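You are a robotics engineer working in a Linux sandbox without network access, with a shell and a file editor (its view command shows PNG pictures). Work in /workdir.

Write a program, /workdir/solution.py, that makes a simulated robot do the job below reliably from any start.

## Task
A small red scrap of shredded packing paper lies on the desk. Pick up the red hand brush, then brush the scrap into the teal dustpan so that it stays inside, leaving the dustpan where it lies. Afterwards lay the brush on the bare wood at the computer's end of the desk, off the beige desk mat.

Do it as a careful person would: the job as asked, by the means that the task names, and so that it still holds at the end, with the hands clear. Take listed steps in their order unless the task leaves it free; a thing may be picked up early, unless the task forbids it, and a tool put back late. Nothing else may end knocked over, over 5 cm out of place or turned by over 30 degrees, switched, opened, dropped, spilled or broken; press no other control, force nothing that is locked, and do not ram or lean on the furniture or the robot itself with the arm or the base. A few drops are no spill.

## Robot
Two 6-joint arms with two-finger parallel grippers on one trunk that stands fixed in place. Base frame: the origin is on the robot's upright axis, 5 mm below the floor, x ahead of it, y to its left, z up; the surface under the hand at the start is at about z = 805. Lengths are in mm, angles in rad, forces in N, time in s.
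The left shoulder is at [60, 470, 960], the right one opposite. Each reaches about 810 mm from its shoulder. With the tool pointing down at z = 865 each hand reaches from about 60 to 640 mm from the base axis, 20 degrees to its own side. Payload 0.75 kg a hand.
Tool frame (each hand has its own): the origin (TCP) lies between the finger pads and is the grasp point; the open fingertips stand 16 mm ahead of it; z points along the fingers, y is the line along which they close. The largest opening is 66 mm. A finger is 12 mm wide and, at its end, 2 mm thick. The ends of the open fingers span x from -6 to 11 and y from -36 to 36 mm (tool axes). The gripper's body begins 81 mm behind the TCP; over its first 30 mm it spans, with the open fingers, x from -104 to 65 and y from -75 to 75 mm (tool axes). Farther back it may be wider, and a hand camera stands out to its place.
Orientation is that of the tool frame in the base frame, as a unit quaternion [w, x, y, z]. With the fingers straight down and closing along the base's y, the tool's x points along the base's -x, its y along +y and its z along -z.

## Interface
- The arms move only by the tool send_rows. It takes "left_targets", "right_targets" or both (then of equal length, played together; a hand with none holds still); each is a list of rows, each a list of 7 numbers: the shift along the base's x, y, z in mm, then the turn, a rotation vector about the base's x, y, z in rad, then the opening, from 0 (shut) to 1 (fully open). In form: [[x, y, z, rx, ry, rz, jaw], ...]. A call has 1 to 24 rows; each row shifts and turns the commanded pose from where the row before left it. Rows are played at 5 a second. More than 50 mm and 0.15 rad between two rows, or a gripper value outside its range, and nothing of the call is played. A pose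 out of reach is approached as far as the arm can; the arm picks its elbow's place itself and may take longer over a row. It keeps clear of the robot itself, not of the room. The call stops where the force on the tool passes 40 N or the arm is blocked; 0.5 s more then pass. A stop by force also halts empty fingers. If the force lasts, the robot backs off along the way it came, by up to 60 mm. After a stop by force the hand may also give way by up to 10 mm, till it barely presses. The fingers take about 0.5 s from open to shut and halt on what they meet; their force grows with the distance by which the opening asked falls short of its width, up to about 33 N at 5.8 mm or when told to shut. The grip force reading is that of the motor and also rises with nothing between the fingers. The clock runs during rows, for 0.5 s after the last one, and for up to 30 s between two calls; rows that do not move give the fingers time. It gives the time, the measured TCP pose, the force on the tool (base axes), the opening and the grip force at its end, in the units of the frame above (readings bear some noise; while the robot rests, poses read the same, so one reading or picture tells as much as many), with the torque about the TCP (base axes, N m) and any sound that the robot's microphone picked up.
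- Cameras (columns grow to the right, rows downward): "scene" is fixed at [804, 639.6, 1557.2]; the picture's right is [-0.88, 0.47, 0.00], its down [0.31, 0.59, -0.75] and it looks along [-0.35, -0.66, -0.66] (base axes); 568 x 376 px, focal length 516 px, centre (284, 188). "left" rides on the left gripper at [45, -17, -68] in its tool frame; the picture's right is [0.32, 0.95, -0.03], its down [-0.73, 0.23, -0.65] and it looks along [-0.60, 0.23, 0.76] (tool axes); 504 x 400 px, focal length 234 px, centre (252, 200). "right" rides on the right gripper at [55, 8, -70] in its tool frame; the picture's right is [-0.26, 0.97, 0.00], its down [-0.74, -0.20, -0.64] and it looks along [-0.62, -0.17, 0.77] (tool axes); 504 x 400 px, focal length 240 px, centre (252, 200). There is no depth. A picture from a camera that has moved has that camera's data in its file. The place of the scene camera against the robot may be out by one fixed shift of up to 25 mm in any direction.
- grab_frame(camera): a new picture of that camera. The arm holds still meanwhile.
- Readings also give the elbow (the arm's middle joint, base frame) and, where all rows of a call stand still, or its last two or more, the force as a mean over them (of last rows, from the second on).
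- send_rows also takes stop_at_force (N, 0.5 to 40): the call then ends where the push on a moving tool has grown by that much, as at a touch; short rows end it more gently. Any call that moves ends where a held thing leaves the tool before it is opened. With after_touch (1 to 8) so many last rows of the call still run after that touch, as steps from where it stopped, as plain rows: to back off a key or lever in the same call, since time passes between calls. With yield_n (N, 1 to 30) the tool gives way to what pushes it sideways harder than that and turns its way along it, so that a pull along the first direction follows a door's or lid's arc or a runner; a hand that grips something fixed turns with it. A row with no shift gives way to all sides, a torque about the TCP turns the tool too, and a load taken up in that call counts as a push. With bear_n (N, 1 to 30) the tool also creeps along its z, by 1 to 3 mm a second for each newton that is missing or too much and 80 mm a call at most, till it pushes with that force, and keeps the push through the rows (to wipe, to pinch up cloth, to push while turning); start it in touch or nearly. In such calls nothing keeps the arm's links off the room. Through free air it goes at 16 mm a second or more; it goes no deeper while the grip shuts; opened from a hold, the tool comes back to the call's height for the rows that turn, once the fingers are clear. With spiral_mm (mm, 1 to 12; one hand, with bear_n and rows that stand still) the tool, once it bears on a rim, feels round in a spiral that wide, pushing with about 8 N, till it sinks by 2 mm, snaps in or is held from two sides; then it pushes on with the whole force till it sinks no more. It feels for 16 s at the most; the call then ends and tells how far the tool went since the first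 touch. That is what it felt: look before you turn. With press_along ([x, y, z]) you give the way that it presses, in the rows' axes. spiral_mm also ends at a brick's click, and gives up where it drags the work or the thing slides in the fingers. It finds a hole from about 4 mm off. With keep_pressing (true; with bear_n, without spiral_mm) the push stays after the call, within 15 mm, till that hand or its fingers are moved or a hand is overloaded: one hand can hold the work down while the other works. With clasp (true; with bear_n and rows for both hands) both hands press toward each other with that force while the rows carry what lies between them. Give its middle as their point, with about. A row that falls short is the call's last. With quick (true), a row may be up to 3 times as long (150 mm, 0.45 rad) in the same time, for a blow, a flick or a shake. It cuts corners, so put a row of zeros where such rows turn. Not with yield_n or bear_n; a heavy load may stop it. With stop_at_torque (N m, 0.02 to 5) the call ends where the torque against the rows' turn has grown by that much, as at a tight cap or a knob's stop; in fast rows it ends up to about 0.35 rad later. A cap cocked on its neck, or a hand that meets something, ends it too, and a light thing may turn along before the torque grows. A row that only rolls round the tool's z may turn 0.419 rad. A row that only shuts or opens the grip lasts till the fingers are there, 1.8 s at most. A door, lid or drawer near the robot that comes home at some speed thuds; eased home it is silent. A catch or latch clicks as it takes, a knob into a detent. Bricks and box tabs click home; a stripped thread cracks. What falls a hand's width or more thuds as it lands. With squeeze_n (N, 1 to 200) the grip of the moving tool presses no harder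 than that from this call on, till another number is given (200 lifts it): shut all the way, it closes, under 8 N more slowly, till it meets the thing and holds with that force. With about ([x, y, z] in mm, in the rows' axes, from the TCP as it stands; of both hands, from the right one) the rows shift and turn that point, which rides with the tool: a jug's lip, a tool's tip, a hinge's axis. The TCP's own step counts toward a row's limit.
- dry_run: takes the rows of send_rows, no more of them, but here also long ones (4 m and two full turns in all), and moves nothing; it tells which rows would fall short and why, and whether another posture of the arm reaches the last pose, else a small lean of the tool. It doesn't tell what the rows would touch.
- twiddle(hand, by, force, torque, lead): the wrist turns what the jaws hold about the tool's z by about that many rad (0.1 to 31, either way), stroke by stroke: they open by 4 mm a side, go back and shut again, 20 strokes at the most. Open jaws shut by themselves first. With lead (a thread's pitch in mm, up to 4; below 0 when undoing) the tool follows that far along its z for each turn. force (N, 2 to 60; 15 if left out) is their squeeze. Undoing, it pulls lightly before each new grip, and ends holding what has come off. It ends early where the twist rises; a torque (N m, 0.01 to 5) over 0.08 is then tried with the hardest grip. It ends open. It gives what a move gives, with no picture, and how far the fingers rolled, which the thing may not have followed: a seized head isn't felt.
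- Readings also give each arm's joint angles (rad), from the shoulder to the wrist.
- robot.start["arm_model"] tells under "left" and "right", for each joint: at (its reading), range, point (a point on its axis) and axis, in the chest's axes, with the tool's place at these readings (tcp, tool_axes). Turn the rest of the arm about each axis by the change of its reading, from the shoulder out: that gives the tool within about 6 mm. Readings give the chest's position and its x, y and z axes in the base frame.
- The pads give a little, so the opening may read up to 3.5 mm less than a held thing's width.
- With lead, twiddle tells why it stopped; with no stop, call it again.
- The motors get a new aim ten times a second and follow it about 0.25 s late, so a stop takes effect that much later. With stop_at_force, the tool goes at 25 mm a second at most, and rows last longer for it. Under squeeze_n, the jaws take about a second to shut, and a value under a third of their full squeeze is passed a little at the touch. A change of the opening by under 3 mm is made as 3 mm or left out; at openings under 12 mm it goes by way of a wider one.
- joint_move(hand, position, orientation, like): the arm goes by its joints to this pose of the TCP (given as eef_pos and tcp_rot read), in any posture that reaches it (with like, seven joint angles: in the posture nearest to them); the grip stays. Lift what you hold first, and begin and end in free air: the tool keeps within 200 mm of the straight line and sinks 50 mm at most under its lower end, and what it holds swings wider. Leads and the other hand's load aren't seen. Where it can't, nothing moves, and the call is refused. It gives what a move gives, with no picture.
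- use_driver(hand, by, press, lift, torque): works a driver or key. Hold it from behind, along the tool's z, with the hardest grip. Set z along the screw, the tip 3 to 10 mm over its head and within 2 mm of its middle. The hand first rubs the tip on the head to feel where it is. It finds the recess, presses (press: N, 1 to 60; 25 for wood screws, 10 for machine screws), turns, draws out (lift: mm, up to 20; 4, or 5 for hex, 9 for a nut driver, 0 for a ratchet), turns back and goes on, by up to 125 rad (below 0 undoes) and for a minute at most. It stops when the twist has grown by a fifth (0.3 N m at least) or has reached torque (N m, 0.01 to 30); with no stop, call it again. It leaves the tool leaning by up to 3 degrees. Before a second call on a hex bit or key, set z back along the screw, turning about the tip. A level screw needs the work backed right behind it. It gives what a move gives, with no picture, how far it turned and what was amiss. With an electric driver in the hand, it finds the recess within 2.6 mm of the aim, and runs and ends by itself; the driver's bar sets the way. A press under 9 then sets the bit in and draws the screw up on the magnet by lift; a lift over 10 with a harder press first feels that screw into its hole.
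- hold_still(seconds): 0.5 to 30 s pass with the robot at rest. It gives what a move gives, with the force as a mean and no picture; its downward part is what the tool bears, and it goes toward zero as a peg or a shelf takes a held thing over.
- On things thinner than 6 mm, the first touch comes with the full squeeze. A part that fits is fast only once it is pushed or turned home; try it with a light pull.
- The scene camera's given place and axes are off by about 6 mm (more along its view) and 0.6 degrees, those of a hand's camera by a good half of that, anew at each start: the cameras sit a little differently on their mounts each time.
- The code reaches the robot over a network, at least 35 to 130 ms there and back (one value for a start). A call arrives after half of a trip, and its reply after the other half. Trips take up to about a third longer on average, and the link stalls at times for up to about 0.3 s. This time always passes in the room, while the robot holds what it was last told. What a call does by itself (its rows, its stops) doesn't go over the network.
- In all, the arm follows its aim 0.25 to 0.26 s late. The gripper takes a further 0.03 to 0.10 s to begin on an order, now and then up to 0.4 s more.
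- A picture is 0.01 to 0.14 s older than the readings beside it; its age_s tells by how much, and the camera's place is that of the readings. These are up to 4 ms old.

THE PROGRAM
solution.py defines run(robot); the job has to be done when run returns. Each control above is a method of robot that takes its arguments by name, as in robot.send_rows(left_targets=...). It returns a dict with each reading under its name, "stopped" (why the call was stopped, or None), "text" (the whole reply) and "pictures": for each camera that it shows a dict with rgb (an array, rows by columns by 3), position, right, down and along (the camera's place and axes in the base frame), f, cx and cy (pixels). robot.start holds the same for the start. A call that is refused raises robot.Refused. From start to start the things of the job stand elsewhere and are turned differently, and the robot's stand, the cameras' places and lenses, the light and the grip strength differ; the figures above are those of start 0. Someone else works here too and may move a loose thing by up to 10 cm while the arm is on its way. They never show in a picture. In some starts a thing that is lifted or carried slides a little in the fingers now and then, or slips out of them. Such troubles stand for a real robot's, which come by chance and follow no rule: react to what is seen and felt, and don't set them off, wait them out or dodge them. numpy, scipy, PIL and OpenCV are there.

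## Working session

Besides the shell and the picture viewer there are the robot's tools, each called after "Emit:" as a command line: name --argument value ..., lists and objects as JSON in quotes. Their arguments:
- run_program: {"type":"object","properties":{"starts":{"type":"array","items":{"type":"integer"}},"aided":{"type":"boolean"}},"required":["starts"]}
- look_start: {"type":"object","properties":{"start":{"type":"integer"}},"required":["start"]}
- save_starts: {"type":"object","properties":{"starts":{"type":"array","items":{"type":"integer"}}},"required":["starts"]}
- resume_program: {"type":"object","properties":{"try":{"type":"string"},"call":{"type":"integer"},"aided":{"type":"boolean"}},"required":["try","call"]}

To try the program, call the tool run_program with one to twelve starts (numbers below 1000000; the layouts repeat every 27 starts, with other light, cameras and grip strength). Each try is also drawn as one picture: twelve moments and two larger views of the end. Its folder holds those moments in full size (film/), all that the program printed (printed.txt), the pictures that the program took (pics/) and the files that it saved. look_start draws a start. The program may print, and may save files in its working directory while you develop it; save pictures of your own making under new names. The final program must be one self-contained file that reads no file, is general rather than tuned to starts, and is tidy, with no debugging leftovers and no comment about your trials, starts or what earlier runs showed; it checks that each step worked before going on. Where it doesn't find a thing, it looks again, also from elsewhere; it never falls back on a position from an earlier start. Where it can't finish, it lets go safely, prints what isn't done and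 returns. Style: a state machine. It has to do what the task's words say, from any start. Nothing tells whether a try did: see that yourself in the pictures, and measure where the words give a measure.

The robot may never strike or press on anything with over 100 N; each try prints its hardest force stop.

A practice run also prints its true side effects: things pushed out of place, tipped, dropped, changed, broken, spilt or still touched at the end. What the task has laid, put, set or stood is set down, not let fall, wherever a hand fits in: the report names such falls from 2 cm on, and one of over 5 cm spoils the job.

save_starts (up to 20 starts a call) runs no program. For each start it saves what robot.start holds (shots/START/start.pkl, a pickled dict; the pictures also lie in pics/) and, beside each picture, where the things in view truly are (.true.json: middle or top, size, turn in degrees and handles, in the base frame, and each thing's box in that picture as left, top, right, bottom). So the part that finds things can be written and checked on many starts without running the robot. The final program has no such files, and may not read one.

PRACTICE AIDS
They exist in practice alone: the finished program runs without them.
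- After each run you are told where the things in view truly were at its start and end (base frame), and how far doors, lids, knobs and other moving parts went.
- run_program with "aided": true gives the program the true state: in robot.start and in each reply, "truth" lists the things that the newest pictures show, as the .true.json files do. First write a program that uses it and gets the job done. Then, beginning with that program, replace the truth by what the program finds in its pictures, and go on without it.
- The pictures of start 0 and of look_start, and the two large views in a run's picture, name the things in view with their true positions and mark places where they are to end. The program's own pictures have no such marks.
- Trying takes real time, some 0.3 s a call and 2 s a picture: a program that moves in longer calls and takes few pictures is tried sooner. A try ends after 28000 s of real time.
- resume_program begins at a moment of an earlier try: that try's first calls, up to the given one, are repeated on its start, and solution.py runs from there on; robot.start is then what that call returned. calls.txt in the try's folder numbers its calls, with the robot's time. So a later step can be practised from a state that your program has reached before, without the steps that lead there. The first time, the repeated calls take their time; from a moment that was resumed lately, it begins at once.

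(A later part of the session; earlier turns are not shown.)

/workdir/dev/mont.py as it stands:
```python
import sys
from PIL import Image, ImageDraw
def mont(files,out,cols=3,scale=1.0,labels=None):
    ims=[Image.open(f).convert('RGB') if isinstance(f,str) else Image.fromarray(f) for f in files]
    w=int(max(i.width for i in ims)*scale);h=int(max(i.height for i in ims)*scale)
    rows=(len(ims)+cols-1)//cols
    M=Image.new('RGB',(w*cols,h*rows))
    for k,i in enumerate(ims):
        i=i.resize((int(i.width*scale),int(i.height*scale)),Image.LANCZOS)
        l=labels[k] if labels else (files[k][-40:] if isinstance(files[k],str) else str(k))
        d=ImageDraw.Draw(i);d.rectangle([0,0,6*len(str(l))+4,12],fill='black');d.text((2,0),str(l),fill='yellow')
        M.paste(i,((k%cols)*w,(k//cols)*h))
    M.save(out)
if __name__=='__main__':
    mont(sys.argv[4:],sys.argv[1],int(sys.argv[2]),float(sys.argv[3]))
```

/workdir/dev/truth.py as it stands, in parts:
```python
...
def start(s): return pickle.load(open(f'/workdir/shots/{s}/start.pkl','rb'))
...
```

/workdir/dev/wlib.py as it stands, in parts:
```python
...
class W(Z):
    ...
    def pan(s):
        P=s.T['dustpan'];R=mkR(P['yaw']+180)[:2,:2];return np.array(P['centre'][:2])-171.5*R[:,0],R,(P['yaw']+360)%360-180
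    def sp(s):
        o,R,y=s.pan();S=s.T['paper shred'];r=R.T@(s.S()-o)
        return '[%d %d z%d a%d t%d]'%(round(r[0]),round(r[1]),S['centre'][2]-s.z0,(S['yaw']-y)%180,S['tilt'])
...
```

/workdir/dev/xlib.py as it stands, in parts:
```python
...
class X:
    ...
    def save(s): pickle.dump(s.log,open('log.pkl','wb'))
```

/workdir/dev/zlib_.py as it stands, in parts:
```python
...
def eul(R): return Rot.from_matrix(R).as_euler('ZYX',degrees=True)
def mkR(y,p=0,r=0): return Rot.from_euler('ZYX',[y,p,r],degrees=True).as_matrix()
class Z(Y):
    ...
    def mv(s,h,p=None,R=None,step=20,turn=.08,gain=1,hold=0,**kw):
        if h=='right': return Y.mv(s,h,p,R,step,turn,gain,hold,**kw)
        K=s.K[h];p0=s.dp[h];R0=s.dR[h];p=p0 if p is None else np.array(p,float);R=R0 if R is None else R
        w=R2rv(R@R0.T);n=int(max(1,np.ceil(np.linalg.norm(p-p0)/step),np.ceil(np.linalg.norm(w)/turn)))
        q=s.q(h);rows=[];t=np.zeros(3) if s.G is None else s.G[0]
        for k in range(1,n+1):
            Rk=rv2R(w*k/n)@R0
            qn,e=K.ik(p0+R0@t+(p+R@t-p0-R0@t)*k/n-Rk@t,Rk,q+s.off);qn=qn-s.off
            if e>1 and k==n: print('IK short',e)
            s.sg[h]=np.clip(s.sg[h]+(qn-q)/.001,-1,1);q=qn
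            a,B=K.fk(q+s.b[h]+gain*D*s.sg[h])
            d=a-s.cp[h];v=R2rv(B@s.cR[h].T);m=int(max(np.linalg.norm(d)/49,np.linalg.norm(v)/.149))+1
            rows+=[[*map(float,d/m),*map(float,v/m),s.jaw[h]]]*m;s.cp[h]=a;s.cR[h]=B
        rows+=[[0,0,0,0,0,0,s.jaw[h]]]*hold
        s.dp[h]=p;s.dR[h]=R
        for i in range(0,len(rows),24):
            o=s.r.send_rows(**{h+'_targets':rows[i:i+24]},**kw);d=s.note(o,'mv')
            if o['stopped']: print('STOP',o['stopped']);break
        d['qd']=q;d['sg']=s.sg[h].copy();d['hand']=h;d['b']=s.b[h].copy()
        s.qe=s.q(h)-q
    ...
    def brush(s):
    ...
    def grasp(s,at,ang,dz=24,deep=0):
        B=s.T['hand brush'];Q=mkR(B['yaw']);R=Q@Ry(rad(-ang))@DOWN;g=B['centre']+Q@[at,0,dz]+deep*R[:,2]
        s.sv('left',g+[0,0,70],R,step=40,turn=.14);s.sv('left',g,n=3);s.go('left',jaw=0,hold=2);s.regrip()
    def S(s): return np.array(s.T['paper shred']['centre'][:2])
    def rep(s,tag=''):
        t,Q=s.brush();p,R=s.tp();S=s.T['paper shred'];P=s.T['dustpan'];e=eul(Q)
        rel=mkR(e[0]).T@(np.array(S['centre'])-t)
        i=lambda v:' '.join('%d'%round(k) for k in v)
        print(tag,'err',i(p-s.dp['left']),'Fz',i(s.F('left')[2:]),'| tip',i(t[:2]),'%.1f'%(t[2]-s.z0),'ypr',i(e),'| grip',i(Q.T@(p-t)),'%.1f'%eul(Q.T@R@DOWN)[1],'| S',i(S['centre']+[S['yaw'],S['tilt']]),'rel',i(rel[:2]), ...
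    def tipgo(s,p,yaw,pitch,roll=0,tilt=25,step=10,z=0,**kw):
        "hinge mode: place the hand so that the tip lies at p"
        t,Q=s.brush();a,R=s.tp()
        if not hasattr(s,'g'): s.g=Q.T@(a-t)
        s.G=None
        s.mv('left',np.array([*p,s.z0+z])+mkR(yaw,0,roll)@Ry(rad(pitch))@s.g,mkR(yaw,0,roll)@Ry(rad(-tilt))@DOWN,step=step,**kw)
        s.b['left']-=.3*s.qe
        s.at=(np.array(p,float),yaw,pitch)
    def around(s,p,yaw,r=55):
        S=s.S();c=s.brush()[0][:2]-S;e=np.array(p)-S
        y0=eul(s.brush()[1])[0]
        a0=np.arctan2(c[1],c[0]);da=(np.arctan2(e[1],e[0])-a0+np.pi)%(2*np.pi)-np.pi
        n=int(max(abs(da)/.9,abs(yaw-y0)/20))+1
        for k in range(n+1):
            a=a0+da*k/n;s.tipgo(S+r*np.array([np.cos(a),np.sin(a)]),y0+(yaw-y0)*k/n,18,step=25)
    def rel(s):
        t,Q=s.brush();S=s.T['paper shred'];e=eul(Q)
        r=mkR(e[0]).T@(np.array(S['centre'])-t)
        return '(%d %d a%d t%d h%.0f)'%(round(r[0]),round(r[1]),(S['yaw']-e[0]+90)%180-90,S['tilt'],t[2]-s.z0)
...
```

```bash
cd /workdir
cat dev/cal.py; python dev/cal.py runs/017_start7 2>&1 | tail -5
```

```text
import sys,pickle;sys.path.insert(0,'/workdir/dev')
from ylib import *
from scipy.optimize import least_squares
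np.set_printoptions(precision=1,suppress=True,linewidth=200)
def gt(d,n):
    for t in d['truth']:
        if t['name']==n and 'centre' in t: return t
def grav(K,q):
    # torque per joint from point masses at elbow, wrist, hand
    p,R,J=K.fk(q,True);A=J[3:].T;w=p-200*R[:,2];c=p-110*R[:,2]-15*R[:,0]
    def jz(pt): return (J[:3].T+np.cross(A,pt-p))[:,2]/1000
    return -(jz(c)*1.0+jz(w)*np.array([1,1.3,.8,0,0,0]))
for run in sys.argv[1:]:
    L=pickle.load(open(run+'/log.pkl','rb'));K=Kin(L[0],'left')
    i0=[i for i,d in enumerate(L) if d['tag']=='shut'][0]
    Dd=[d for d in L[i0:] if 'left_eef_pos' in d and d['left_grip_width']>20 and gt(d,'hand brush')][1:]
    print(run,[d['left_grip_width'] for d in Dd][::4],[d['left_finger_force'] for d in Dd][::4])
    Q=[K.ik(np.array(d['left_eef_pos']),q2R(d['left_tcp_rot']),np.array(d['left_joint angles'])[K.J])[0] for d in Dd]
    def res(x,mode):
        r=[]
        for d,q in zip(Dd,Q):
            B=gt(d,'hand brush');dq=np.zeros(6)
            if mode>0: dq=dq+x[6:12]/1000
            if mode>1: dq=dq+x[12:18]/1000*grav(K,q)
            if mode>2: dq=dq+x[18:24]/1000*d['sg']
            p,R=K.fk(q+dq);c=p+R@x[:3];Rb=R@DOWN@rv2R(x[3:6]/57.3)
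            ext=np.abs(Rb[2])@[284,36,78]
            r.append([*(c-B['centre']),*(c+Rb@[-84.3,0,24]-B['handles'][0]),np.degrees(np.arctan2(Rb[1,0],Rb[0,0]))-B['yaw'],np.degrees(np.arccos(Rb[2,2]))-B['tilt'],(ext-np.diff(B['foot_top_z'])[0])/2])
        return np.r_[np.ravel(r),x[6:]*.01]
    for mode in (1,):
        s=least_squares(res,np.r_[28,0,20,np.ones(21)*.01],args=(mode,),loss='soft_l1')
        r=s.fun[:-18].reshape(-1,9)
        print(mode,'rms',r.std(0),'grip',s.x[:6],'off',s.x[6:12].round(),'flex',s.x[12:18].round(),'lash',s.x[18:].round())
    if run.endswith('t0'): print(r[-8:])
Traceback (most recent call last):
  File "/workdir/dev/cal.py", line 15, in <module>
    i0=[i for i,d in enumerate(L) if d['tag']=='shut'][0]
       ~~~~~~~~~~~~~~~~~~~~~~~~~~~~~~~~~~~~~~~~~~~~~~~^^^
IndexError: list index out of range
```

```bash
cd /workdir && sed -i "s/if o\['stopped'\]: print('STOP',o\['stopped'\]);break/if o['stopped']: s.save();raise SystemError(o['stopped'])/; s/if e>1 and k==n: print('IK short',e)/if e>5: s.save();raise SystemError('IK short')/" dev/zlib_.py && cat > dev/vlib.py <<'E'
from wlib import *
class V(W):
    def tg(s,p,yaw,pitch,roll=0,**k):
        s.tipgo(p,yaw,pitch,roll,tilt=20,**k)
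    def st(s,yaw,d,pitch,con,dist,roll=0,step=8,back=25,n=1):
        d=mkR(d)[:2,0];p=s.S()-mkR(yaw)[:2,:2]@con-back*d
        s.around(p,yaw,r=45);s.tg(p,yaw,0.5,0,step=15);s.tg(p,yaw,pitch,roll);out=[s.sp()];s.o0=s.pan()[0]
        for k in range(1,n+1):
            s.tg(p+d*(dist+back)*k/n,yaw,pitch,roll,step=step);out+=[s.sp()+s.rel()]
        out.append('p%.0f'%eul(s.brush()[1])[1]);s.o1=s.pan()[0]
        s.tg(p+d*(dist+back-30),yaw,pitch,roll)
        return ' '.join(out)
    def reset(s,lat=0,dist=40):
        for i in range(3):
            o,R,y=s.pan();g=o+R@[-dist,lat];d=g-s.S();L=np.linalg.norm(d);a=np.degrees(np.arctan2(d[1],d[0]));e=R.T@d
            if abs(e[0])<20 and abs(e[1])<30: return
            if -110<a<-30: s.st(np.clip(a,-85,-45),a,12,[10,0],L,step=15)
            elif -30<=a<50: s.st(-80,a,3,[-20,15],L)
            else: s.st(np.clip((a+360)%360-180,-85,-45),a,15,[-16,0],L,back=12,step=15)
    def trial(s,yaw,d,pitch,cx,roll=0,step=8,lat=-30):
        o,R,y=s.pan();s.reset(lat);o,R,y=s.pan();dist=(45-(R.T@(s.S()-o))[0])/np.cos(rad(d))
        r=s.st(yaw+y,d+y,pitch,[cx,15],dist,roll,step,n=3 if step<10 else 1)
        print(yaw,d,'p',pitch,'cx',cx,'r',roll,'v',step,r,'pan',(s.o1-s.o0).round(),s.o1.round())
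E
cat > solution.py <<'E'
import sys;sys.path.insert(0,'/workdir/dev')
from vlib import *
def run(robot):
    x=V(robot,0);h='left'
    x.mv('right',[330,-290,1080],mkR(60,-10)@DOWN,step=40,turn=.14);x.pic('right')
    x.grasp(-115,30);x.rep()
    x.trial(-65,15,3,-20,lat=-45)
    x.trial(-65,0,3,-20)
    x.trial(-80,0,2,-25)
    x.trial(-80,0,2,-25,step=35)
    x.trial(-80,0,2,-25,roll=15)
    x.trial(-80,0,2,-25,roll=-15)
    x.trial(-90,0,0,-70,lat=0)
    x.trial(-90,0,0,-70,lat=0,step=35)
    x.trial(-70,10,0,-70,lat=0)
    x.trial(-65,15,1,-40,lat=-35,step=20)
    x.save()
E
```

```text
(no output)
```

Emit:
run_program --starts '[0]' --aided true

```text
start 0: the program ran to its end; ended at 257 s after 185 calls; force stops 0; side effects: hand brush is still touched; picture: runs/018_start0/film.png
truly, at the start (base frame, mm): hand brush middle [453.0, 196.0, 847.0], turned -85.0 degrees; paper shred middle [324.0, 40.0, 807.0], turned 122.0 degrees; dustpan top [582.0, -103.0, 810.0], turned -177.0 degrees; standing desk right end top [563.0, -57.0, 805.0], turned -85.0 degrees; desk down button middle [303.0, -152.0, 742.0], slid to -0.0 (shut 0.0, open 2.0); desk up button middle [301.0, -123.0, 742.0], slid to -0.0 (shut 0.0, open 2.0); desk sitting height button middle [306.0, -181.0, 742.0], slid to -0.0 (shut 0.0, open 2.0); desk standing height button middle [308.0, -210.0, 742.0], slid to -0.0 (shut 0.0, open 2.0); dustpan middle [620.0, -101.0, 837.0], turned -177.0 degrees; mouse middle [594.0, 328.0, 828.0], turned -97.0 degrees; computer glass door middle [590.0, -445.0, 930.0], turned to 0.0 degrees (shut 0.0, open 100.0)
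truly, at the end (base frame, mm): hand brush middle [407.0, -16.0, 846.0], turned -62.0 degrees; paper shred middle [450.0, -100.0, 807.0], turned 94.0 degrees; dustpan top [587.0, -103.0, 811.0], turned -176.0 degrees; standing desk right end top [563.0, -57.0, 806.0], turned -85.0 degrees; desk up button middle [301.0, -123.0, 743.0], slid to -0.0 (shut 0.0, open 2.0); desk down button middle [303.0, -152.0, 743.0], slid to -0.0 (shut 0.0, open 2.0); desk sitting height button middle [306.0, -181.0, 743.0], slid to -0.0 (shut 0.0, open 2.0); dustpan middle [625.0, -101.0, 838.0], turned -176.0 degrees; desk standing height button middle [308.0, -210.0, 743.0], slid to -0.0 (shut 0.0, open 2.0); computer glass door middle [590.0, -445.0, 930.0], turned to 0.0 degrees (shut 0.0, open 100.0); mouse middle [594.0, 328.0, 829.0], turned -97.0 degrees
truly, parts that move: desk down button slides from 0 (shut) to 2 (open) mm: -0 at the start, -0 to -0 on the way, -0 at the end; desk up button slides from 0 (shut) to 2 (open) mm: -0 at the start, -0 to -0 on the way, -0 at the end; desk sitting height button slides from 0 (shut) to 2 (open) mm: -0 at the start, -0 to -0 on the way, -0 at the end; desk standing height button slides from 0 (shut) to 2 (open) mm: -0 at the start, -0 to -0 on the way, -0 at the end; computer glass door turns from 0 (shut) to 100 (open) degrees: 0 at the start, 0 to 0 on the way, 0 at the end; desk keyboard menu key slides from 0 (shut) to 4 (open) mm: -0 at the start, -0 to -0 on the way, -0 at the end; desk keyboard second shift key slides from 0 (shut) to 4 (open) mm: -0 at the start, -0 to -0 on the way, -0 at the end; desk keyboard enter key slides from 0 (shut) to 4 (open) mm: -0 at the start, -0 to -0 on the way, -0 at the end
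 err 1 0 -1 Fz 2 | tip 464 58 3.0 ypr -85 0 0 | grip -254 1 62 -29.7 | S 324 40 807 122 0 rel 6 -141 | P 620 -101 -177
-65 15 p 3 cx -20 r 0 v 8 [-46 -52 z2 a116 t0] [-46 -52 z2 a116 t0](-18 0 a1 t0 h-1) [-10 -42 z2 a116 t0](-19 -3 a0 t0 h-2) [22 -38 z6 a119 t10](-19 -9 a4 t10 h1) p3 pan [0. 0.] [ 449. -110.]
-65 0 p 3 cx -20 r 0 v 8 [-36 -32 z2 a96 t0] [-34 -32 z2 a95 t1](-20 7 a-19 t1 h-2) [-2 -33 z2 a90 t1](-20 4 a-25 t1 h-1) [-2 -30 z2 a90 t5](-35 -22 a-23 t5 h0) p3 pan [ 1. -3.] [ 451. -113.]
-80 0 p 2 cx -25 r 0 v 8 [-29 -32 z2 a90 t0] [-26 -32 z2 a88 t0](-22 11 a-11 t0 h0) [-2 -36 z2 a84 t0](-23 2 a-15 t0 h1) [-2 -36 z2 a87 t0](-29 -30 a-12 t0 h2) p1 pan [0. 0.] [ 451. -113.]
-80 0 p 2 cx -25 r 0 v 35 [-31 -34 z2 a87 t0] [26 -36 z7 a89 t10](-24 -1 a-10 t10 h2) p2 pan [0. 0.] [ 452. -113.]
-80 0 p 2 cx -25 r 15 v 8 [-28 -28 z2 a79 t0] [-28 -28 z2 a79 t0](-24 13 a-22 t0 h-1) [-3 -28 z2 a88 t0](-27 5 a-13 t0 h-1) [-2 -28 z2 a90 t0](-34 -17 a-12 t0 h3) p1 pan [0. 0.] [ 452. -113.]
-80 0 p 2 cx -25 r -15 v 8 [-37 -33 z2 a92 t0] [-34 -32 z2 a97 t0](-24 3 a-2 t0 h-3) [6 -31 z3 a102 t10](-25 6 a2 t10 h-3) [35 -33 z8 a92 t10](-27 1 a-6 t10 h0) p1 pan [0. 0.] [ 452. -113.]
-90 0 p 0 cx -70 r 0 v 8 [-38 2 z2 a92 t0] [-35 0 z2 a93 t1](-67 10 a3 t1 h-2) [-3 0 z2 a96 t0](-69 5 a6 t0 h3) [-3 0 z2 a90 t0](-71 -28 a0 t0 h7) p-2 pan [1. 0.] [ 453. -113.]
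-90 0 p 0 cx -70 r 0 v 35 [-35 -2 z2 a89 t0] [-4 -2 z3 a98 t0](-73 -28 a8 t0 h7) p-2 pan [0. 0.] [ 453. -113.]
-70 10 p 0 cx -70 r 0 v 8 [-33 0 z3 a98 t0] [-29 1 z2 a98 t0](-70 11 a-11 t0 h3) [-6 5 z2 a108 t0](-73 1 a-1 t0 h5) [-2 6 z3 a90 t0](-80 -28 a-18 t0 h9) p-3 pan [0. 0.] [ 453. -113.]
-65 15 p 1 cx -40 r 0 v 20 [-2 12 z3 a90 t0] [-3 13 z3 a90 t0](-49 -27 a-24 t0 h4) p-1 pan [1. 0.] [ 454. -113.]
```

```bash
cd /workdir; python dev/mont.py dev/m.png 3 1.1 shots/{0,1,2,4,5,7}/pics/000_scene.png
```

```text
(no output)
```

View /workdir/dev/m.png

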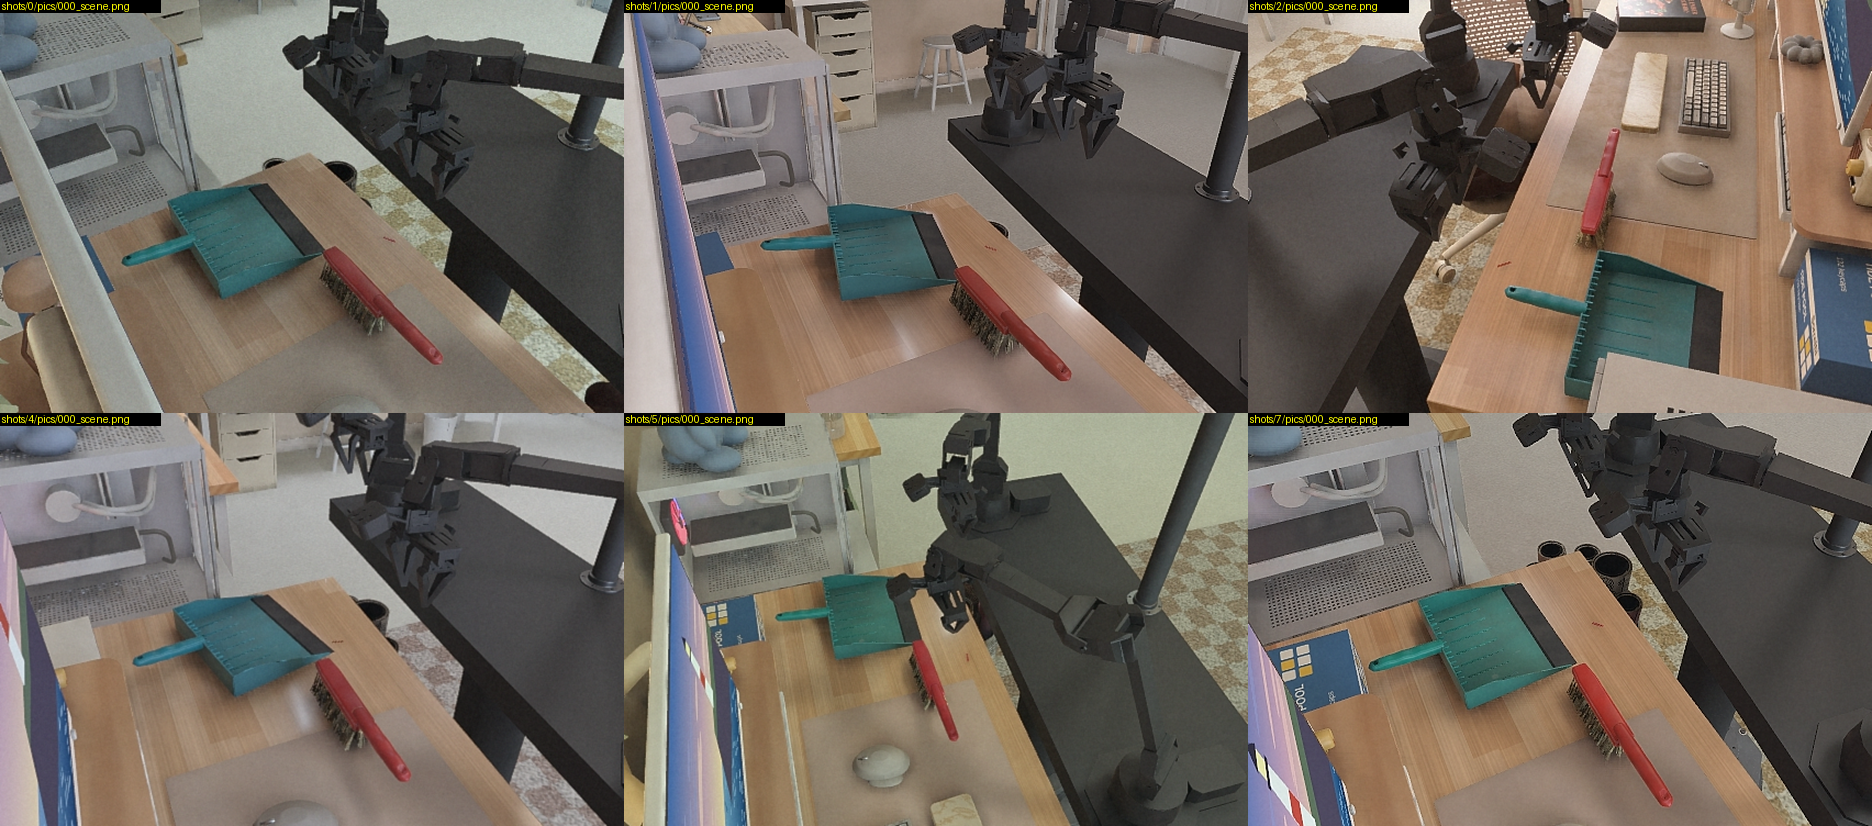

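```bash
cd /workdir
cat > solution.py <<'E'
import sys;sys.path.insert(0,'/workdir/dev')
from vlib import *
def run(robot):
    b=[t for t in robot.start['truth'] if t['name']=='hand brush'][0]['centre']
    st=0 if b[0]>440 else 16
    x=V(robot,st);h='left'
    x.mv('right',[330,-290,1080] if st==0 else [300,-330,1100],mkR(60 if st==0 else 30,-10)@DOWN,step=40,turn=.14);x.pic('right')
    x.grasp(-115,30 if st==0 else 55);x.rep()
    def trial(yaw,d,pitch,cx,roll=0,step=8,lat=-35):
        o,R,y=x.pan();x.reset(lat,50);o,R,y=x.pan();dist=(115-(R.T@(x.S()-o))[0])/np.cos(rad(d))
        r=x.st(yaw+y,d+y,pitch,[cx,15],dist,roll,step,n=3 if step<10 else 1)
        print(yaw,d,'p',pitch,'cx',cx,'r',roll,'v',step,r,'pan',(x.o1-x.o0).round(),x.o1.round())
    if st==0:
        trial(-65,10,4,-25,-15,8)
        trial(-65,10,4,-25,-15,30)
        trial(-65,10,4,-45,-25,30)
        trial(-65,10,7,-25,-25,30)
        trial(-65,10,2,-45,-15,30)
        trial(-55,10,4,-25,-20,30)
        trial(-65,0,4,-25,-20,30)
        trial(-65,10,4,-25,0,30)
    else:
        x.st(-85,15,3,[-25,15],150,-15,20);print(x.sp())
        x.tg=lambda p,yaw,pitch,roll=0,**k:x.tipgo(p,yaw,pitch,roll,tilt=float(np.clip((np.hypot(p[0]-60,p[1]-470)-650)/8+20,20,42)),**k)
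        o,R,y=x.pan()
        def aim(g):
            d=o+R@g-x.S();return np.degrees(np.arctan2(d[1],d[0])),np.linalg.norm(d)
        for g in([60,-180],[-35,-150],[-35,-150]):
            a,L=aim(g)
            if L>15: print('side',a,L,x.st(max(a-80,-75),a,3,[-20,15],L+15,-15,20,n=2))
        a,L=aim([-35,-50]);print('fwd',a,L,x.st(-60,a,12,[10,0],L,0,10,n=3))
        print('wedge',x.st(-30,185,18,[-15,0],130,0,8,back=10,n=6),x.o1-x.o0)
    x.save()
E
```

```text
(no output)
```

Emit:
run_program --starts '[0,16]' --aided true

```text
start 0: the program ran to its end; ended at 324 s after 215 calls; force stops 0; side effects: hand brush is still touched; picture: runs/019_start0/film.png
truly, at the start (base frame, mm): hand brush middle [453.0, 196.0, 847.0], turned -85.0 degrees; paper shred middle [324.0, 40.0, 807.0], turned 122.0 degrees; dustpan top [582.0, -103.0, 810.0], turned -177.0 degrees; standing desk right end top [563.0, -57.0, 805.0], turned -85.0 degrees; desk down button middle [303.0, -152.0, 742.0], slid to -0.0 (shut 0.0, open 2.0); desk up button middle [301.0, -123.0, 742.0], slid to -0.0 (shut 0.0, open 2.0); desk sitting height button middle [306.0, -181.0, 742.0], slid to -0.0 (shut 0.0, open 2.0); desk standing height button middle [308.0, -210.0, 742.0], slid to -0.0 (shut 0.0, open 2.0); dustpan middle [620.0, -101.0, 837.0], turned -177.0 degrees; mouse middle [594.0, 328.0, 828.0], turned -97.0 degrees; computer glass door middle [590.0, -445.0, 930.0], turned to 0.0 degrees (shut 0.0, open 100.0)
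truly, at the end (base frame, mm): hand brush middle [503.0, 34.0, 853.0], turned -70.0 degrees; paper shred middle [485.0, -72.0, 811.0], turned -81.0 degrees; dustpan top [599.0, -76.0, 811.0], turned 175.0 degrees; standing desk right end top [563.0, -57.0, 806.0], turned -85.0 degrees; mouse middle [594.0, 328.0, 829.0], turned -97.0 degrees; dustpan middle [637.0, -79.0, 838.0], turned 175.0 degrees; computer glass door middle [590.0, -445.0, 930.0], turned to 0.0 degrees (shut 0.0, open 100.0); desk up button middle [301.0, -123.0, 743.0], slid to -0.0 (shut 0.0, open 2.0); desk standing height button middle [308.0, -210.0, 743.0], slid to -0.0 (shut 0.0, open 2.0); desk sitting height button middle [306.0, -181.0, 743.0], slid to -0.0 (shut 0.0, open 2.0); desk down button middle [303.0, -152.0, 743.0], slid to -0.0 (shut 0.0, open 2.0); desk keyboard second shift key middle [590.0, 490.0, 835.0], slid to -0.0 (shut 0.0, open 4.0); desk keyboard menu key middle [570.0, 497.0, 835.0], slid to -0.0 (shut 0.0, open 4.0); spare keyboard middle [814.0, 314.0, 896.0], turned -85.0 degrees; mini radio power button middle [856.0, 152.0, 983.0], slid to -0.0 (shut 0.0, open 2.0); mini radio tuning dial middle [847.0, 162.0, 1017.0], turned to 0.0 degrees (shut 0.0, open 270.0)
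truly, parts that move: desk down button slides from 0 (shut) to 2 (open) mm: -0 at the start, -0 to -0 on the way, -0 at the end; desk up button slides from 0 (shut) to 2 (open) mm: -0 at the start, -0 to -0 on the way, -0 at the end; desk sitting height button slides from 0 (shut) to 2 (open) mm: -0 at the start, -0 to -0 on the way, -0 at the end; desk standing height button slides from 0 (shut) to 2 (open) mm: -0 at the start, -0 to -0 on the way, -0 at the end; computer glass door turns from 0 (shut) to 100 (open) degrees: 0 at the start, 0 to 0 on the way, 0 at the end; desk keyboard menu key slides from 0 (shut) to 4 (open) mm: -0 at the start, -0 to -0 on the way, -0 at the end; desk keyboard second shift key slides from 0 (shut) to 4 (open) mm: -0 at the start, -0 to -0 on the way, -0 at the end; desk keyboard enter key slides from 0 (shut) to 4 (open) mm: -0 at the start, -0 to -0 on the way, -0 at the end
 err -3 0 -2 Fz 4 | tip 467 59 3.0 ypr -83 0 -1 | grip -253 2 61 -29.9 | S 324 40 807 122 0 rel 1 -145 | P 620 -101 -177
-65 10 p 4 cx -25 r -15 v 8 [-57 -43 z2 a119 t0] [-21 -37 z2 a103 t0](-23 1 a-10 t0 h-5) [32 -29 z8 a91 t10](-26 -5 a-21 t10 h-3) [110 8 z6 a52 t0](-44 11 a-61 t0 h-1) p3 pan [1. 0.] [ 450. -110.]
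-65 10 p 4 cx -25 r -15 v 30 [5 0 z4 a44 t9] [111 59 z6 a50 t0](-61 21 a-63 t0 h-1) p4 pan [0. 0.] [ 449. -108.]
-65 10 p 4 cx -45 r -25 v 30 [56 36 z6 a51 t0] [114 46 z6 a52 t1](-48 -2 a-63 t1 h7) p-1 pan [2. 2.] [463. -68.]
-65 10 p 7 cx -25 r -25 v 30 [50 12 z8 a90 t90] [125 33 z7 a117 t90](-34 6 a3 t90 h-1) p4 pan [0. 0.] [464. -68.]
-65 10 p 2 cx -45 r -15 v 30 [-44 -31 z2 a89 t180] [100 3 z6 a111 t180](-58 -4 a-3 t180 h5) p-1 pan [0. 0.] [463. -68.]
-55 10 p 4 cx -25 r -20 v 30 [-17 12 z2 a92 t180] [103 68 z6 a56 t180](-59 11 a-67 t180 h-1) p2 pan [0. 0.] [459. -71.]
-65 0 p 4 cx -25 r -20 v 30 [52 35 z7 a78 t180] [107 31 z6 a81 t180](-28 -2 a-36 t180 h8) p-1 pan [7. 6.] [466. -65.]
-65 10 p 4 cx -25 r 0 v 30 [-4 -6 z3 a80 t174] [20 -7 z6 a104 t170](-47 -79 a-10 t170 h5) p1 pan [0. 0.] [466. -65.]

start 16: the program crashed; ended at 51 s after 33 calls; force stops 0; side effects: hand brush is still touched; picture: runs/019_start16/film.png
truly, at the start (base frame, mm): hand brush middle [416.0, 133.0, 847.0], turned -93.0 degrees; paper shred middle [329.0, 21.0, 807.0], turned 57.0 degrees; dustpan top [541.0, -218.0, 811.0], turned 0.0 degrees; standing desk right end top [493.0, -132.0, 806.0], turned -93.0 degrees; mouse middle [573.0, 246.0, 829.0], turned -105.0 degrees; dustpan middle [503.0, -218.0, 837.0], turned 0.0 degrees; computer glass door middle [469.0, -520.0, 931.0], turned to 0.0 degrees (shut 0.0, open 100.0); desk keyboard menu key middle [571.0, 417.0, 835.0], slid to -0.0 (shut 0.0, open 4.0); desk keyboard function key middle [572.0, 441.0, 835.0], slid to -0.0 (shut 0.0, open 4.0)
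truly, at the end (base frame, mm): hand brush middle [476.0, 94.0, 845.0], turned -75.0 degrees; dustpan top [541.0, -218.0, 811.0], turned 0.0 degrees; mouse middle [573.0, 246.0, 829.0], turned -105.0 degrees; desk keyboard menu key middle [571.0, 417.0, 836.0], slid to -0.0 (shut 0.0, open 4.0); desk keyboard function key middle [572.0, 441.0, 836.0], slid to -0.0 (shut 0.0, open 4.0); desk keyboard slash key middle [591.0, 443.0, 835.0], slid to -0.0 (shut 0.0, open 4.0); desk keyboard period key middle [591.0, 462.0, 835.0], slid to -0.0 (shut 0.0, open 4.0); computer glass door middle [469.0, -520.0, 931.0], turned to 0.0 degrees (shut 0.0, open 100.0); desk keyboard l key middle [610.0, 471.0, 835.0], slid to -0.0 (shut 0.0, open 4.0); wrist rest middle [471.0, 525.0, 818.0], turned -91.0 degrees; desk keyboard k key middle [610.0, 490.0, 835.0], slid to -0.0 (shut 0.0, open 4.0); spare keyboard middle [790.0, 204.0, 895.0], turned -93.0 degrees; desk mat middle [531.0, 527.0, 807.0], turned -93.0 degrees; desk keyboard i key middle [629.0, 494.0, 835.0], slid to -0.0 (shut 0.0, open 4.0); desk keyboard u key middle [630.0, 513.0, 835.0], slid to -0.0 (shut 0.0, open 4.0); desk keyboard middle [611.0, 523.0, 818.0], turned -91.0 degrees
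truly, parts that move: computer glass door turns from 0 (shut) to 100 (open) degrees: 0 at the start, 0 to 0 on the way, 0 at the end; desk keyboard menu key slides from 0 (shut) to 4 (open) mm: -0 at the start, -0 to -0 on the way, -0 at the end; desk keyboard function key slides from 0 (shut) to 4 (open) mm: -0 at the start, -0 to -0 on the way, -0 at the end; desk keyboard slash key slides from 0 (shut) to 4 (open) mm: -0 at the start, -0 to -0 on the way, -0 at the end; desk keyboard period key slides from 0 (shut) to 4 (open) mm: -0 at the start, -0 to -0 on the way, -0 at the end; desk keyboard l key slides from 0 (shut) to 4 (open) mm: -0 at the start, -0 to -0 on the way, -0 at the end; desk keyboard k key slides from 0 (shut) to 4 (open) mm: -0 at the start, -0 to -0 on the way, -0 at the end; desk keyboard i key slides from 0 (shut) to 4 (open) mm: -0 at the start, -0 to -0 on the way, -0 at the end
 err -2 -1 -1 Fz -1 | tip 410 -4 2.1 ypr -92 0 -1 | grip -252 1 62 -55.4 | S 329 21 807 57 0 rel -23 -82 | P 503 -218 0
[346 -239 z1 a57 t0]
side -11.676096278355011 291.5325882298581 [346 -239 z1 a57 t0] [346 -239 z1 a57 t0](-71 -107 a-44 t0 h-4) [346 -239 z1 a57 t0](-168 -275 a-48 t0 h42) p-13
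Traceback (most recent call last):
  File "solution.py", line 30, in run
    if L>15: print('side',a,L,x.st(max(a-80,-75),a,3,[-20,15],L+15,-15,20,n=2))
                              ~~~~^^^^^^^^^^^^^^^^^^^^^^^^^^^^^^^^^^^^^^^^^^^^
  File "/workdir/dev/vlib.py", line 9, in st
    s.tg(p+d*(dist+back)*k/n,yaw,pitch,roll,step=step);out+=[s.sp()+s.rel()]
    ~~~~^^^^^^^^^^^^^^^^^^^^^^^^^^^^^^^^^^^^^^^^^^^^^^
  File "solution.py", line 24, in <lambda>
    x.tg=lambda p,yaw,pitch,roll=0,**k:x.tipgo(p,yaw,pitch,roll,tilt=float(np.clip((np.hypot(p[0]-60,p[1]-470)-650)/8+20,20,42)),**k)
                                       ~~~~~~~^^^^^^^^^^^^^^^^^^^^^^^^^^^^^^^^^^^^^^^^^^^^^^^^^^^^^^^^^^^^^^^^^^^^^^^^^^^^^^^^^^^^^^^
  File "/workdir/dev/zlib_.py", line 70, in tipgo
    s.mv('left',np.array([*p,s.z0+z])+mkR(yaw,0,roll)@Ry(rad(pitch))@s.g,mkR(yaw,0,roll)@Ry(rad(-tilt))@DOWN,step=step,**kw)
    ~~~~^^^^^^^^^^^^^^^^^^^^^^^^^^^^^^^^^^^^^^^^^^^^^^^^^^^^^^^^^^^^^^^^^^^^^^^^^^^^^^^^^^^^^^^^^^^^^^^^^^^^^^^^^^^^^^^^^^^^
  File "/workdir/dev/zlib_.py", line 24, in mv
    if e>5: s.save();raise SystemError('IK short')
                     ^^^^^^^^^^^^^^^^^^^^^^^^^^^^^
SystemError: IK short
```

```bash
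cd /workdir
cat >> dev/vlib.py <<'E'
    def look(s,tgt,pos):
        d=np.r_[tgt,s.z0]-pos;az=np.degrees(np.arctan2(d[1],d[0]));el=np.degrees(np.arctan2(np.hypot(*d[:2]),-d[2]))
        s.mv('right',pos,mkR(az+10,35-el)@DOWN,step=40,turn=.14);s.pic('right')
    def seen(s): return any(t['name']=='paper shred' for t in s.last['truth'])
    def aim(s,g):
        o,R,y=s.pan();d=o+R@g-s.S();return np.degrees(np.arctan2(d[1],d[0])),np.linalg.norm(d)
E
cat > solution.py <<'E'
import sys;sys.path.insert(0,'/workdir/dev')
from vlib import *
def run(robot):
    x=V(robot,16);h='left'
    x.look([400,0],[300,-200,1050])
    x.grasp(-115,55);x.rep()
    x.tg=lambda p,yaw,pitch,roll=0,**k:x.tipgo(p,yaw,pitch,roll,tilt=float(np.clip((np.hypot(p[0]-60,p[1]-470)-650)/8+20,20,42)),**k)
    print(x.st(-90,-5,4,[-35,10],150,-20,20,n=2),x.seen())
    x.look([620,-40],[440,-190,1050])
    for g in([60,-160],[-35,-140],[-35,-140]):
        a,L=x.aim(g)
        if L>15: print('side',round(a),round(L),x.st(float(np.clip(a-80,-72,-20)),a,4,[-25,10],L+12,-20,20,n=2),x.seen())
        x.pic('right');x.sq(200)
        if not x.seen(): return x.save()
    a,L=x.aim([-35,-50]);print('fwd',round(a),round(L),x.st(-25,a,5,[-20,-10],L+10,20,10,n=3),x.seen());x.pic('right');x.pic('left')
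    print('wedge',x.st(-30,185,18,[-15,0],130,0,8,back=10,n=6),x.o1-x.o0)
    x.save()
E
```

```text
(no output)
```

Emit:
run_program --starts '[16]' --aided true

```text
start 16: the program crashed; ended at 54 s after 36 calls; force stops 0; side effects: hand brush is still touched; picture: runs/020_start16/film.png
truly, at the start (base frame, mm): hand brush middle [416.0, 133.0, 847.0], turned -93.0 degrees; paper shred middle [329.0, 21.0, 807.0], turned 57.0 degrees; dustpan top [541.0, -218.0, 811.0], turned 0.0 degrees; standing desk right end top [493.0, -132.0, 806.0], turned -93.0 degrees; mouse middle [573.0, 246.0, 829.0], turned -105.0 degrees; dustpan middle [503.0, -218.0, 837.0], turned 0.0 degrees; computer glass door middle [469.0, -520.0, 931.0], turned to 0.0 degrees (shut 0.0, open 100.0); desk keyboard menu key middle [571.0, 417.0, 835.0], slid to -0.0 (shut 0.0, open 4.0); desk keyboard function key middle [572.0, 441.0, 835.0], slid to -0.0 (shut 0.0, open 4.0)
truly, at the end (base frame, mm): hand brush middle [577.0, 59.0, 857.0], turned -70.0 degrees; paper shred middle [529.0, -30.0, 808.0], turned 109.0 degrees; dustpan top [541.0, -218.0, 811.0], turned 0.0 degrees; standing desk right end top [493.0, -132.0, 806.0], turned -93.0 degrees; mouse middle [573.0, 246.0, 829.0], turned -105.0 degrees; spare keyboard middle [790.0, 204.0, 895.0], turned -93.0 degrees; dustpan middle [503.0, -218.0, 837.0], turned 0.0 degrees; desk keyboard menu key middle [571.0, 417.0, 836.0], slid to -0.0 (shut 0.0, open 4.0); desk keyboard function key middle [572.0, 441.0, 836.0], slid to -0.0 (shut 0.0, open 4.0); desk keyboard slash key middle [591.0, 443.0, 835.0], slid to -0.0 (shut 0.0, open 4.0); desk keyboard period key middle [591.0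, 462.0, 835.0], slid to -0.0 (shut 0.0, open 4.0); mini radio power button middle [810.0, 38.0, 983.0], slid to -0.0 (shut 0.0, open 2.0); mini radio tuning dial middle [802.0, 49.0, 1017.0], turned to 0.0 degrees (shut 0.0, open 270.0); desk keyboard l key middle [610.0, 471.0, 835.0], slid to -0.0 (shut 0.0, open 4.0); desk keyboard k key middle [610.0, 490.0, 835.0], slid to -0.0 (shut 0.0, open 4.0); mini radio middle [843.0, 71.0, 1002.0], turned -93.0 degrees
truly, parts that move: computer glass door turns from 0 (shut) to 100 (open) degrees: 0 at the start, 0 to 0 on the way, 0 at the end; desk keyboard menu key slides from 0 (shut) to 4 (open) mm: -0 at the start, -0 to -0 on the way, -0 at the end; desk keyboard function key slides from 0 (shut) to 4 (open) mm: -0 at the start, -0 to -0 on the way, -0 at the end; desk keyboard second control key slides from 0 (shut) to 4 (open) mm: -0 at the start, -0 to -0 on the way, -0 at the end; desk keyboard second shift key slides from 0 (shut) to 4 (open) mm: -0 at the start, -0 to -0 on the way, -0 at the end; desk keyboard enter key slides from 0 (shut) to 4 (open) mm: -0 at the start, -0 to -0 on the way, -0 at the end; desk keyboard backslash key slides from 0 (shut) to 4 (open) mm: -0 at the start, -0 to -0 on the way, -0 at the end; desk keyboard slash key slides from 0 (shut) to 4 (open) mm: -0 at the start, -0 to -0 on the way, -0 at the end
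 err 0 0 -1 Fz 3 | tip 409 -4 1.9 ypr -93 0 0 | grip -252 0 61 -55.2 | S 329 21 807 57 0 rel -21 -81 | P 503 -218 0
[396 -255 z1 a60 t0] [396 -255 z1 a60 t0](-45 -102 a-26 t0 h-5) [396 -255 z1 a60 t0](-52 -194 a-27 t0 h-5) p3 True
side -16 349 [396 -255 z1 a60 t0] [396 -255 z1 a60 t0](-105 -131 a-44 t0 h-6) [396 -255 z1 a60 t0](-241 -302 a-49 t0 h21) p-8 False
Traceback (most recent call last):
  File "solution.py", line 12, in run
    if L>15: print('side',round(a),round(L),x.st(float(np.clip(a-80,-72,-20)),a,4,[-25,10],L+12,-20,20,n=2),x.seen())
                                            ~~~~^^^^^^^^^^^^^^^^^^^^^^^^^^^^^^^^^^^^^^^^^^^^^^^^^^^^^^^^^^^
  File "/workdir/dev/vlib.py", line 9, in st
    s.tg(p+d*(dist+back)*k/n,yaw,pitch,roll,step=step);out+=[s.sp()+s.rel()]
    ~~~~^^^^^^^^^^^^^^^^^^^^^^^^^^^^^^^^^^^^^^^^^^^^^^
  File "solution.py", line 7, in <lambda>
    x.tg=lambda p,yaw,pitch,roll=0,**k:x.tipgo(p,yaw,pitch,roll,tilt=float(np.clip((np.hypot(p[0]-60,p[1]-470)-650)/8+20,20,42)),**k)
                                       ~~~~~~~^^^^^^^^^^^^^^^^^^^^^^^^^^^^^^^^^^^^^^^^^^^^^^^^^^^^^^^^^^^^^^^^^^^^^^^^^^^^^^^^^^^^^^^
  File "/workdir/dev/zlib_.py", line 70, in tipgo
    s.mv('left',np.array([*p,s.z0+z])+mkR(yaw,0,roll)@Ry(rad(pitch))@s.g,mkR(yaw,0,roll)@Ry(rad(-tilt))@DOWN,step=step,**kw)
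    ~~~~^^^^^^^^^^^^^^^^^^^^^^^^^^^^^^^^^^^^^^^^^^^^^^^^^^^^^^^^^^^^^^^^^^^^^^^^^^^^^^^^^^^^^^^^^^^^^^^^^^^^^^^^^^^^^^^^^^^^
  File "/workdir/dev/zlib_.py", line 24, in mv
    if e>5: s.save();raise SystemError('IK short')
                     ^^^^^^^^^^^^^^^^^^^^^^^^^^^^^
SystemError: IK short
```

```bash
cd /workdir && cat > dev/e5.py <<'E'
import sys;sys.path.insert(0,'/workdir/dev')
from zlib_ import *
L=pickle.load(open(sys.argv[1]+'/log.pkl','rb'))
for i in range(int(sys.argv[2]),min(len(L),int(sys.argv[3]))):
    d=L[i]
    tr=d.get('truth') or []
    if isinstance(tr,dict): tr=tr['things']
    T={t['name']:t for t in tr if 'centre' in t};B=T.get('hand brush',{})
    print(i,d['tag'],d.get('t'),B.get('centre'),B.get('yaw'),B.get('tilt'),T.get('paper shred',{}).get('centre'))
E
python dev/e5.py runs/020_start16 8 40
```

```text
8 mv 13.0 [375.0, 130.0, 884.0] -95.0 22 [329.0, 21.0, 807.0]
9 mv 14.0 [356.0, 110.0, 882.0] -94.0 22 [329.0, 21.0, 807.0]
10 mv 15.1 [325.0, 104.0, 881.0] -92.0 22 [311.0, 23.0, 807.0]
11 mv 16.1 [295.0, 117.0, 881.0] -91.0 22 [282.0, 36.0, 807.0]
12 mv 18.0 [288.0, 133.0, 846.0] -91.0 2 [280.0, 37.0, 807.0]
13 mv 19.6 [305.0, 131.0, 848.0] -91.0 21 [279.0, 37.0, 807.0]
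14 mv 21.3 [392.0, 121.0, 846.0] -92.0 21 [279.0, 37.0, 807.0]
15 mv 22.9 [482.0, 112.0, 846.0] -91.0 21 [279.0, 37.0, 807.0]
16 mv 24.4 [457.0, 113.0, 849.0] -91.0 20 [279.0, 37.0, 807.0]
17 mv 25.9 [455.0, 113.0, 849.0] -91.0 21 [279.0, 37.0, 807.0]
18  None [455.0, 113.0, 849.0] -91.0 21 None
19 mv 28.0 [324.0, 141.0, 900.0] -95.0 10 None
20 mv 29.2 [290.0, 124.0, 886.0] -88.0 19 None
21 mv 30.6 [243.0, 116.0, 887.0] -81.0 19 None
22 mv 31.8 [203.0, 128.0, 887.0] -74.0 19 None
23 mv 33.8 [204.0, 155.0, 845.0] -74.0 0 None
24 mv 35.5 [221.0, 163.0, 848.0] -73.0 20 None
25 mv 38.1 [403.0, 102.0, 844.0] -74.0 20 None
26 mv 40.8 [600.0, 47.0, 846.0] -68.0 22 None
27 mv 42.4 [572.0, 56.0, 846.0] -70.0 21 None
28  None [572.0, 56.0, 845.0] -70.0 21 [510.0, -27.0, 808.0]
29  43.5 [572.0, 56.0, 845.0] -70.0 20 [510.0, -27.0, 808.0]
30 mv 45.2 [510.0, 64.0, 885.0] -73.0 14 [510.0, -27.0, 808.0]
31 mv 46.2 [488.0, 47.0, 883.0] -73.0 17 [510.0, -27.0, 808.0]
32 mv 47.3 [460.0, 45.0, 884.0] -73.0 17 [510.0, -27.0, 808.0]
33 mv 48.3 [435.0, 60.0, 885.0] -73.0 18 [510.0, -27.0, 808.0]
34 mv 50.2 [435.0, 86.0, 848.0] -74.0 1 [510.0, -27.0, 808.0]
35 mv 51.9 [452.0, 92.0, 848.0] -73.0 20 [510.0, -27.0, 808.0]
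36 mv 54.0 [576.0, 59.0, 857.0] -70.0 21 [529.0, -30.0, 808.0]
```

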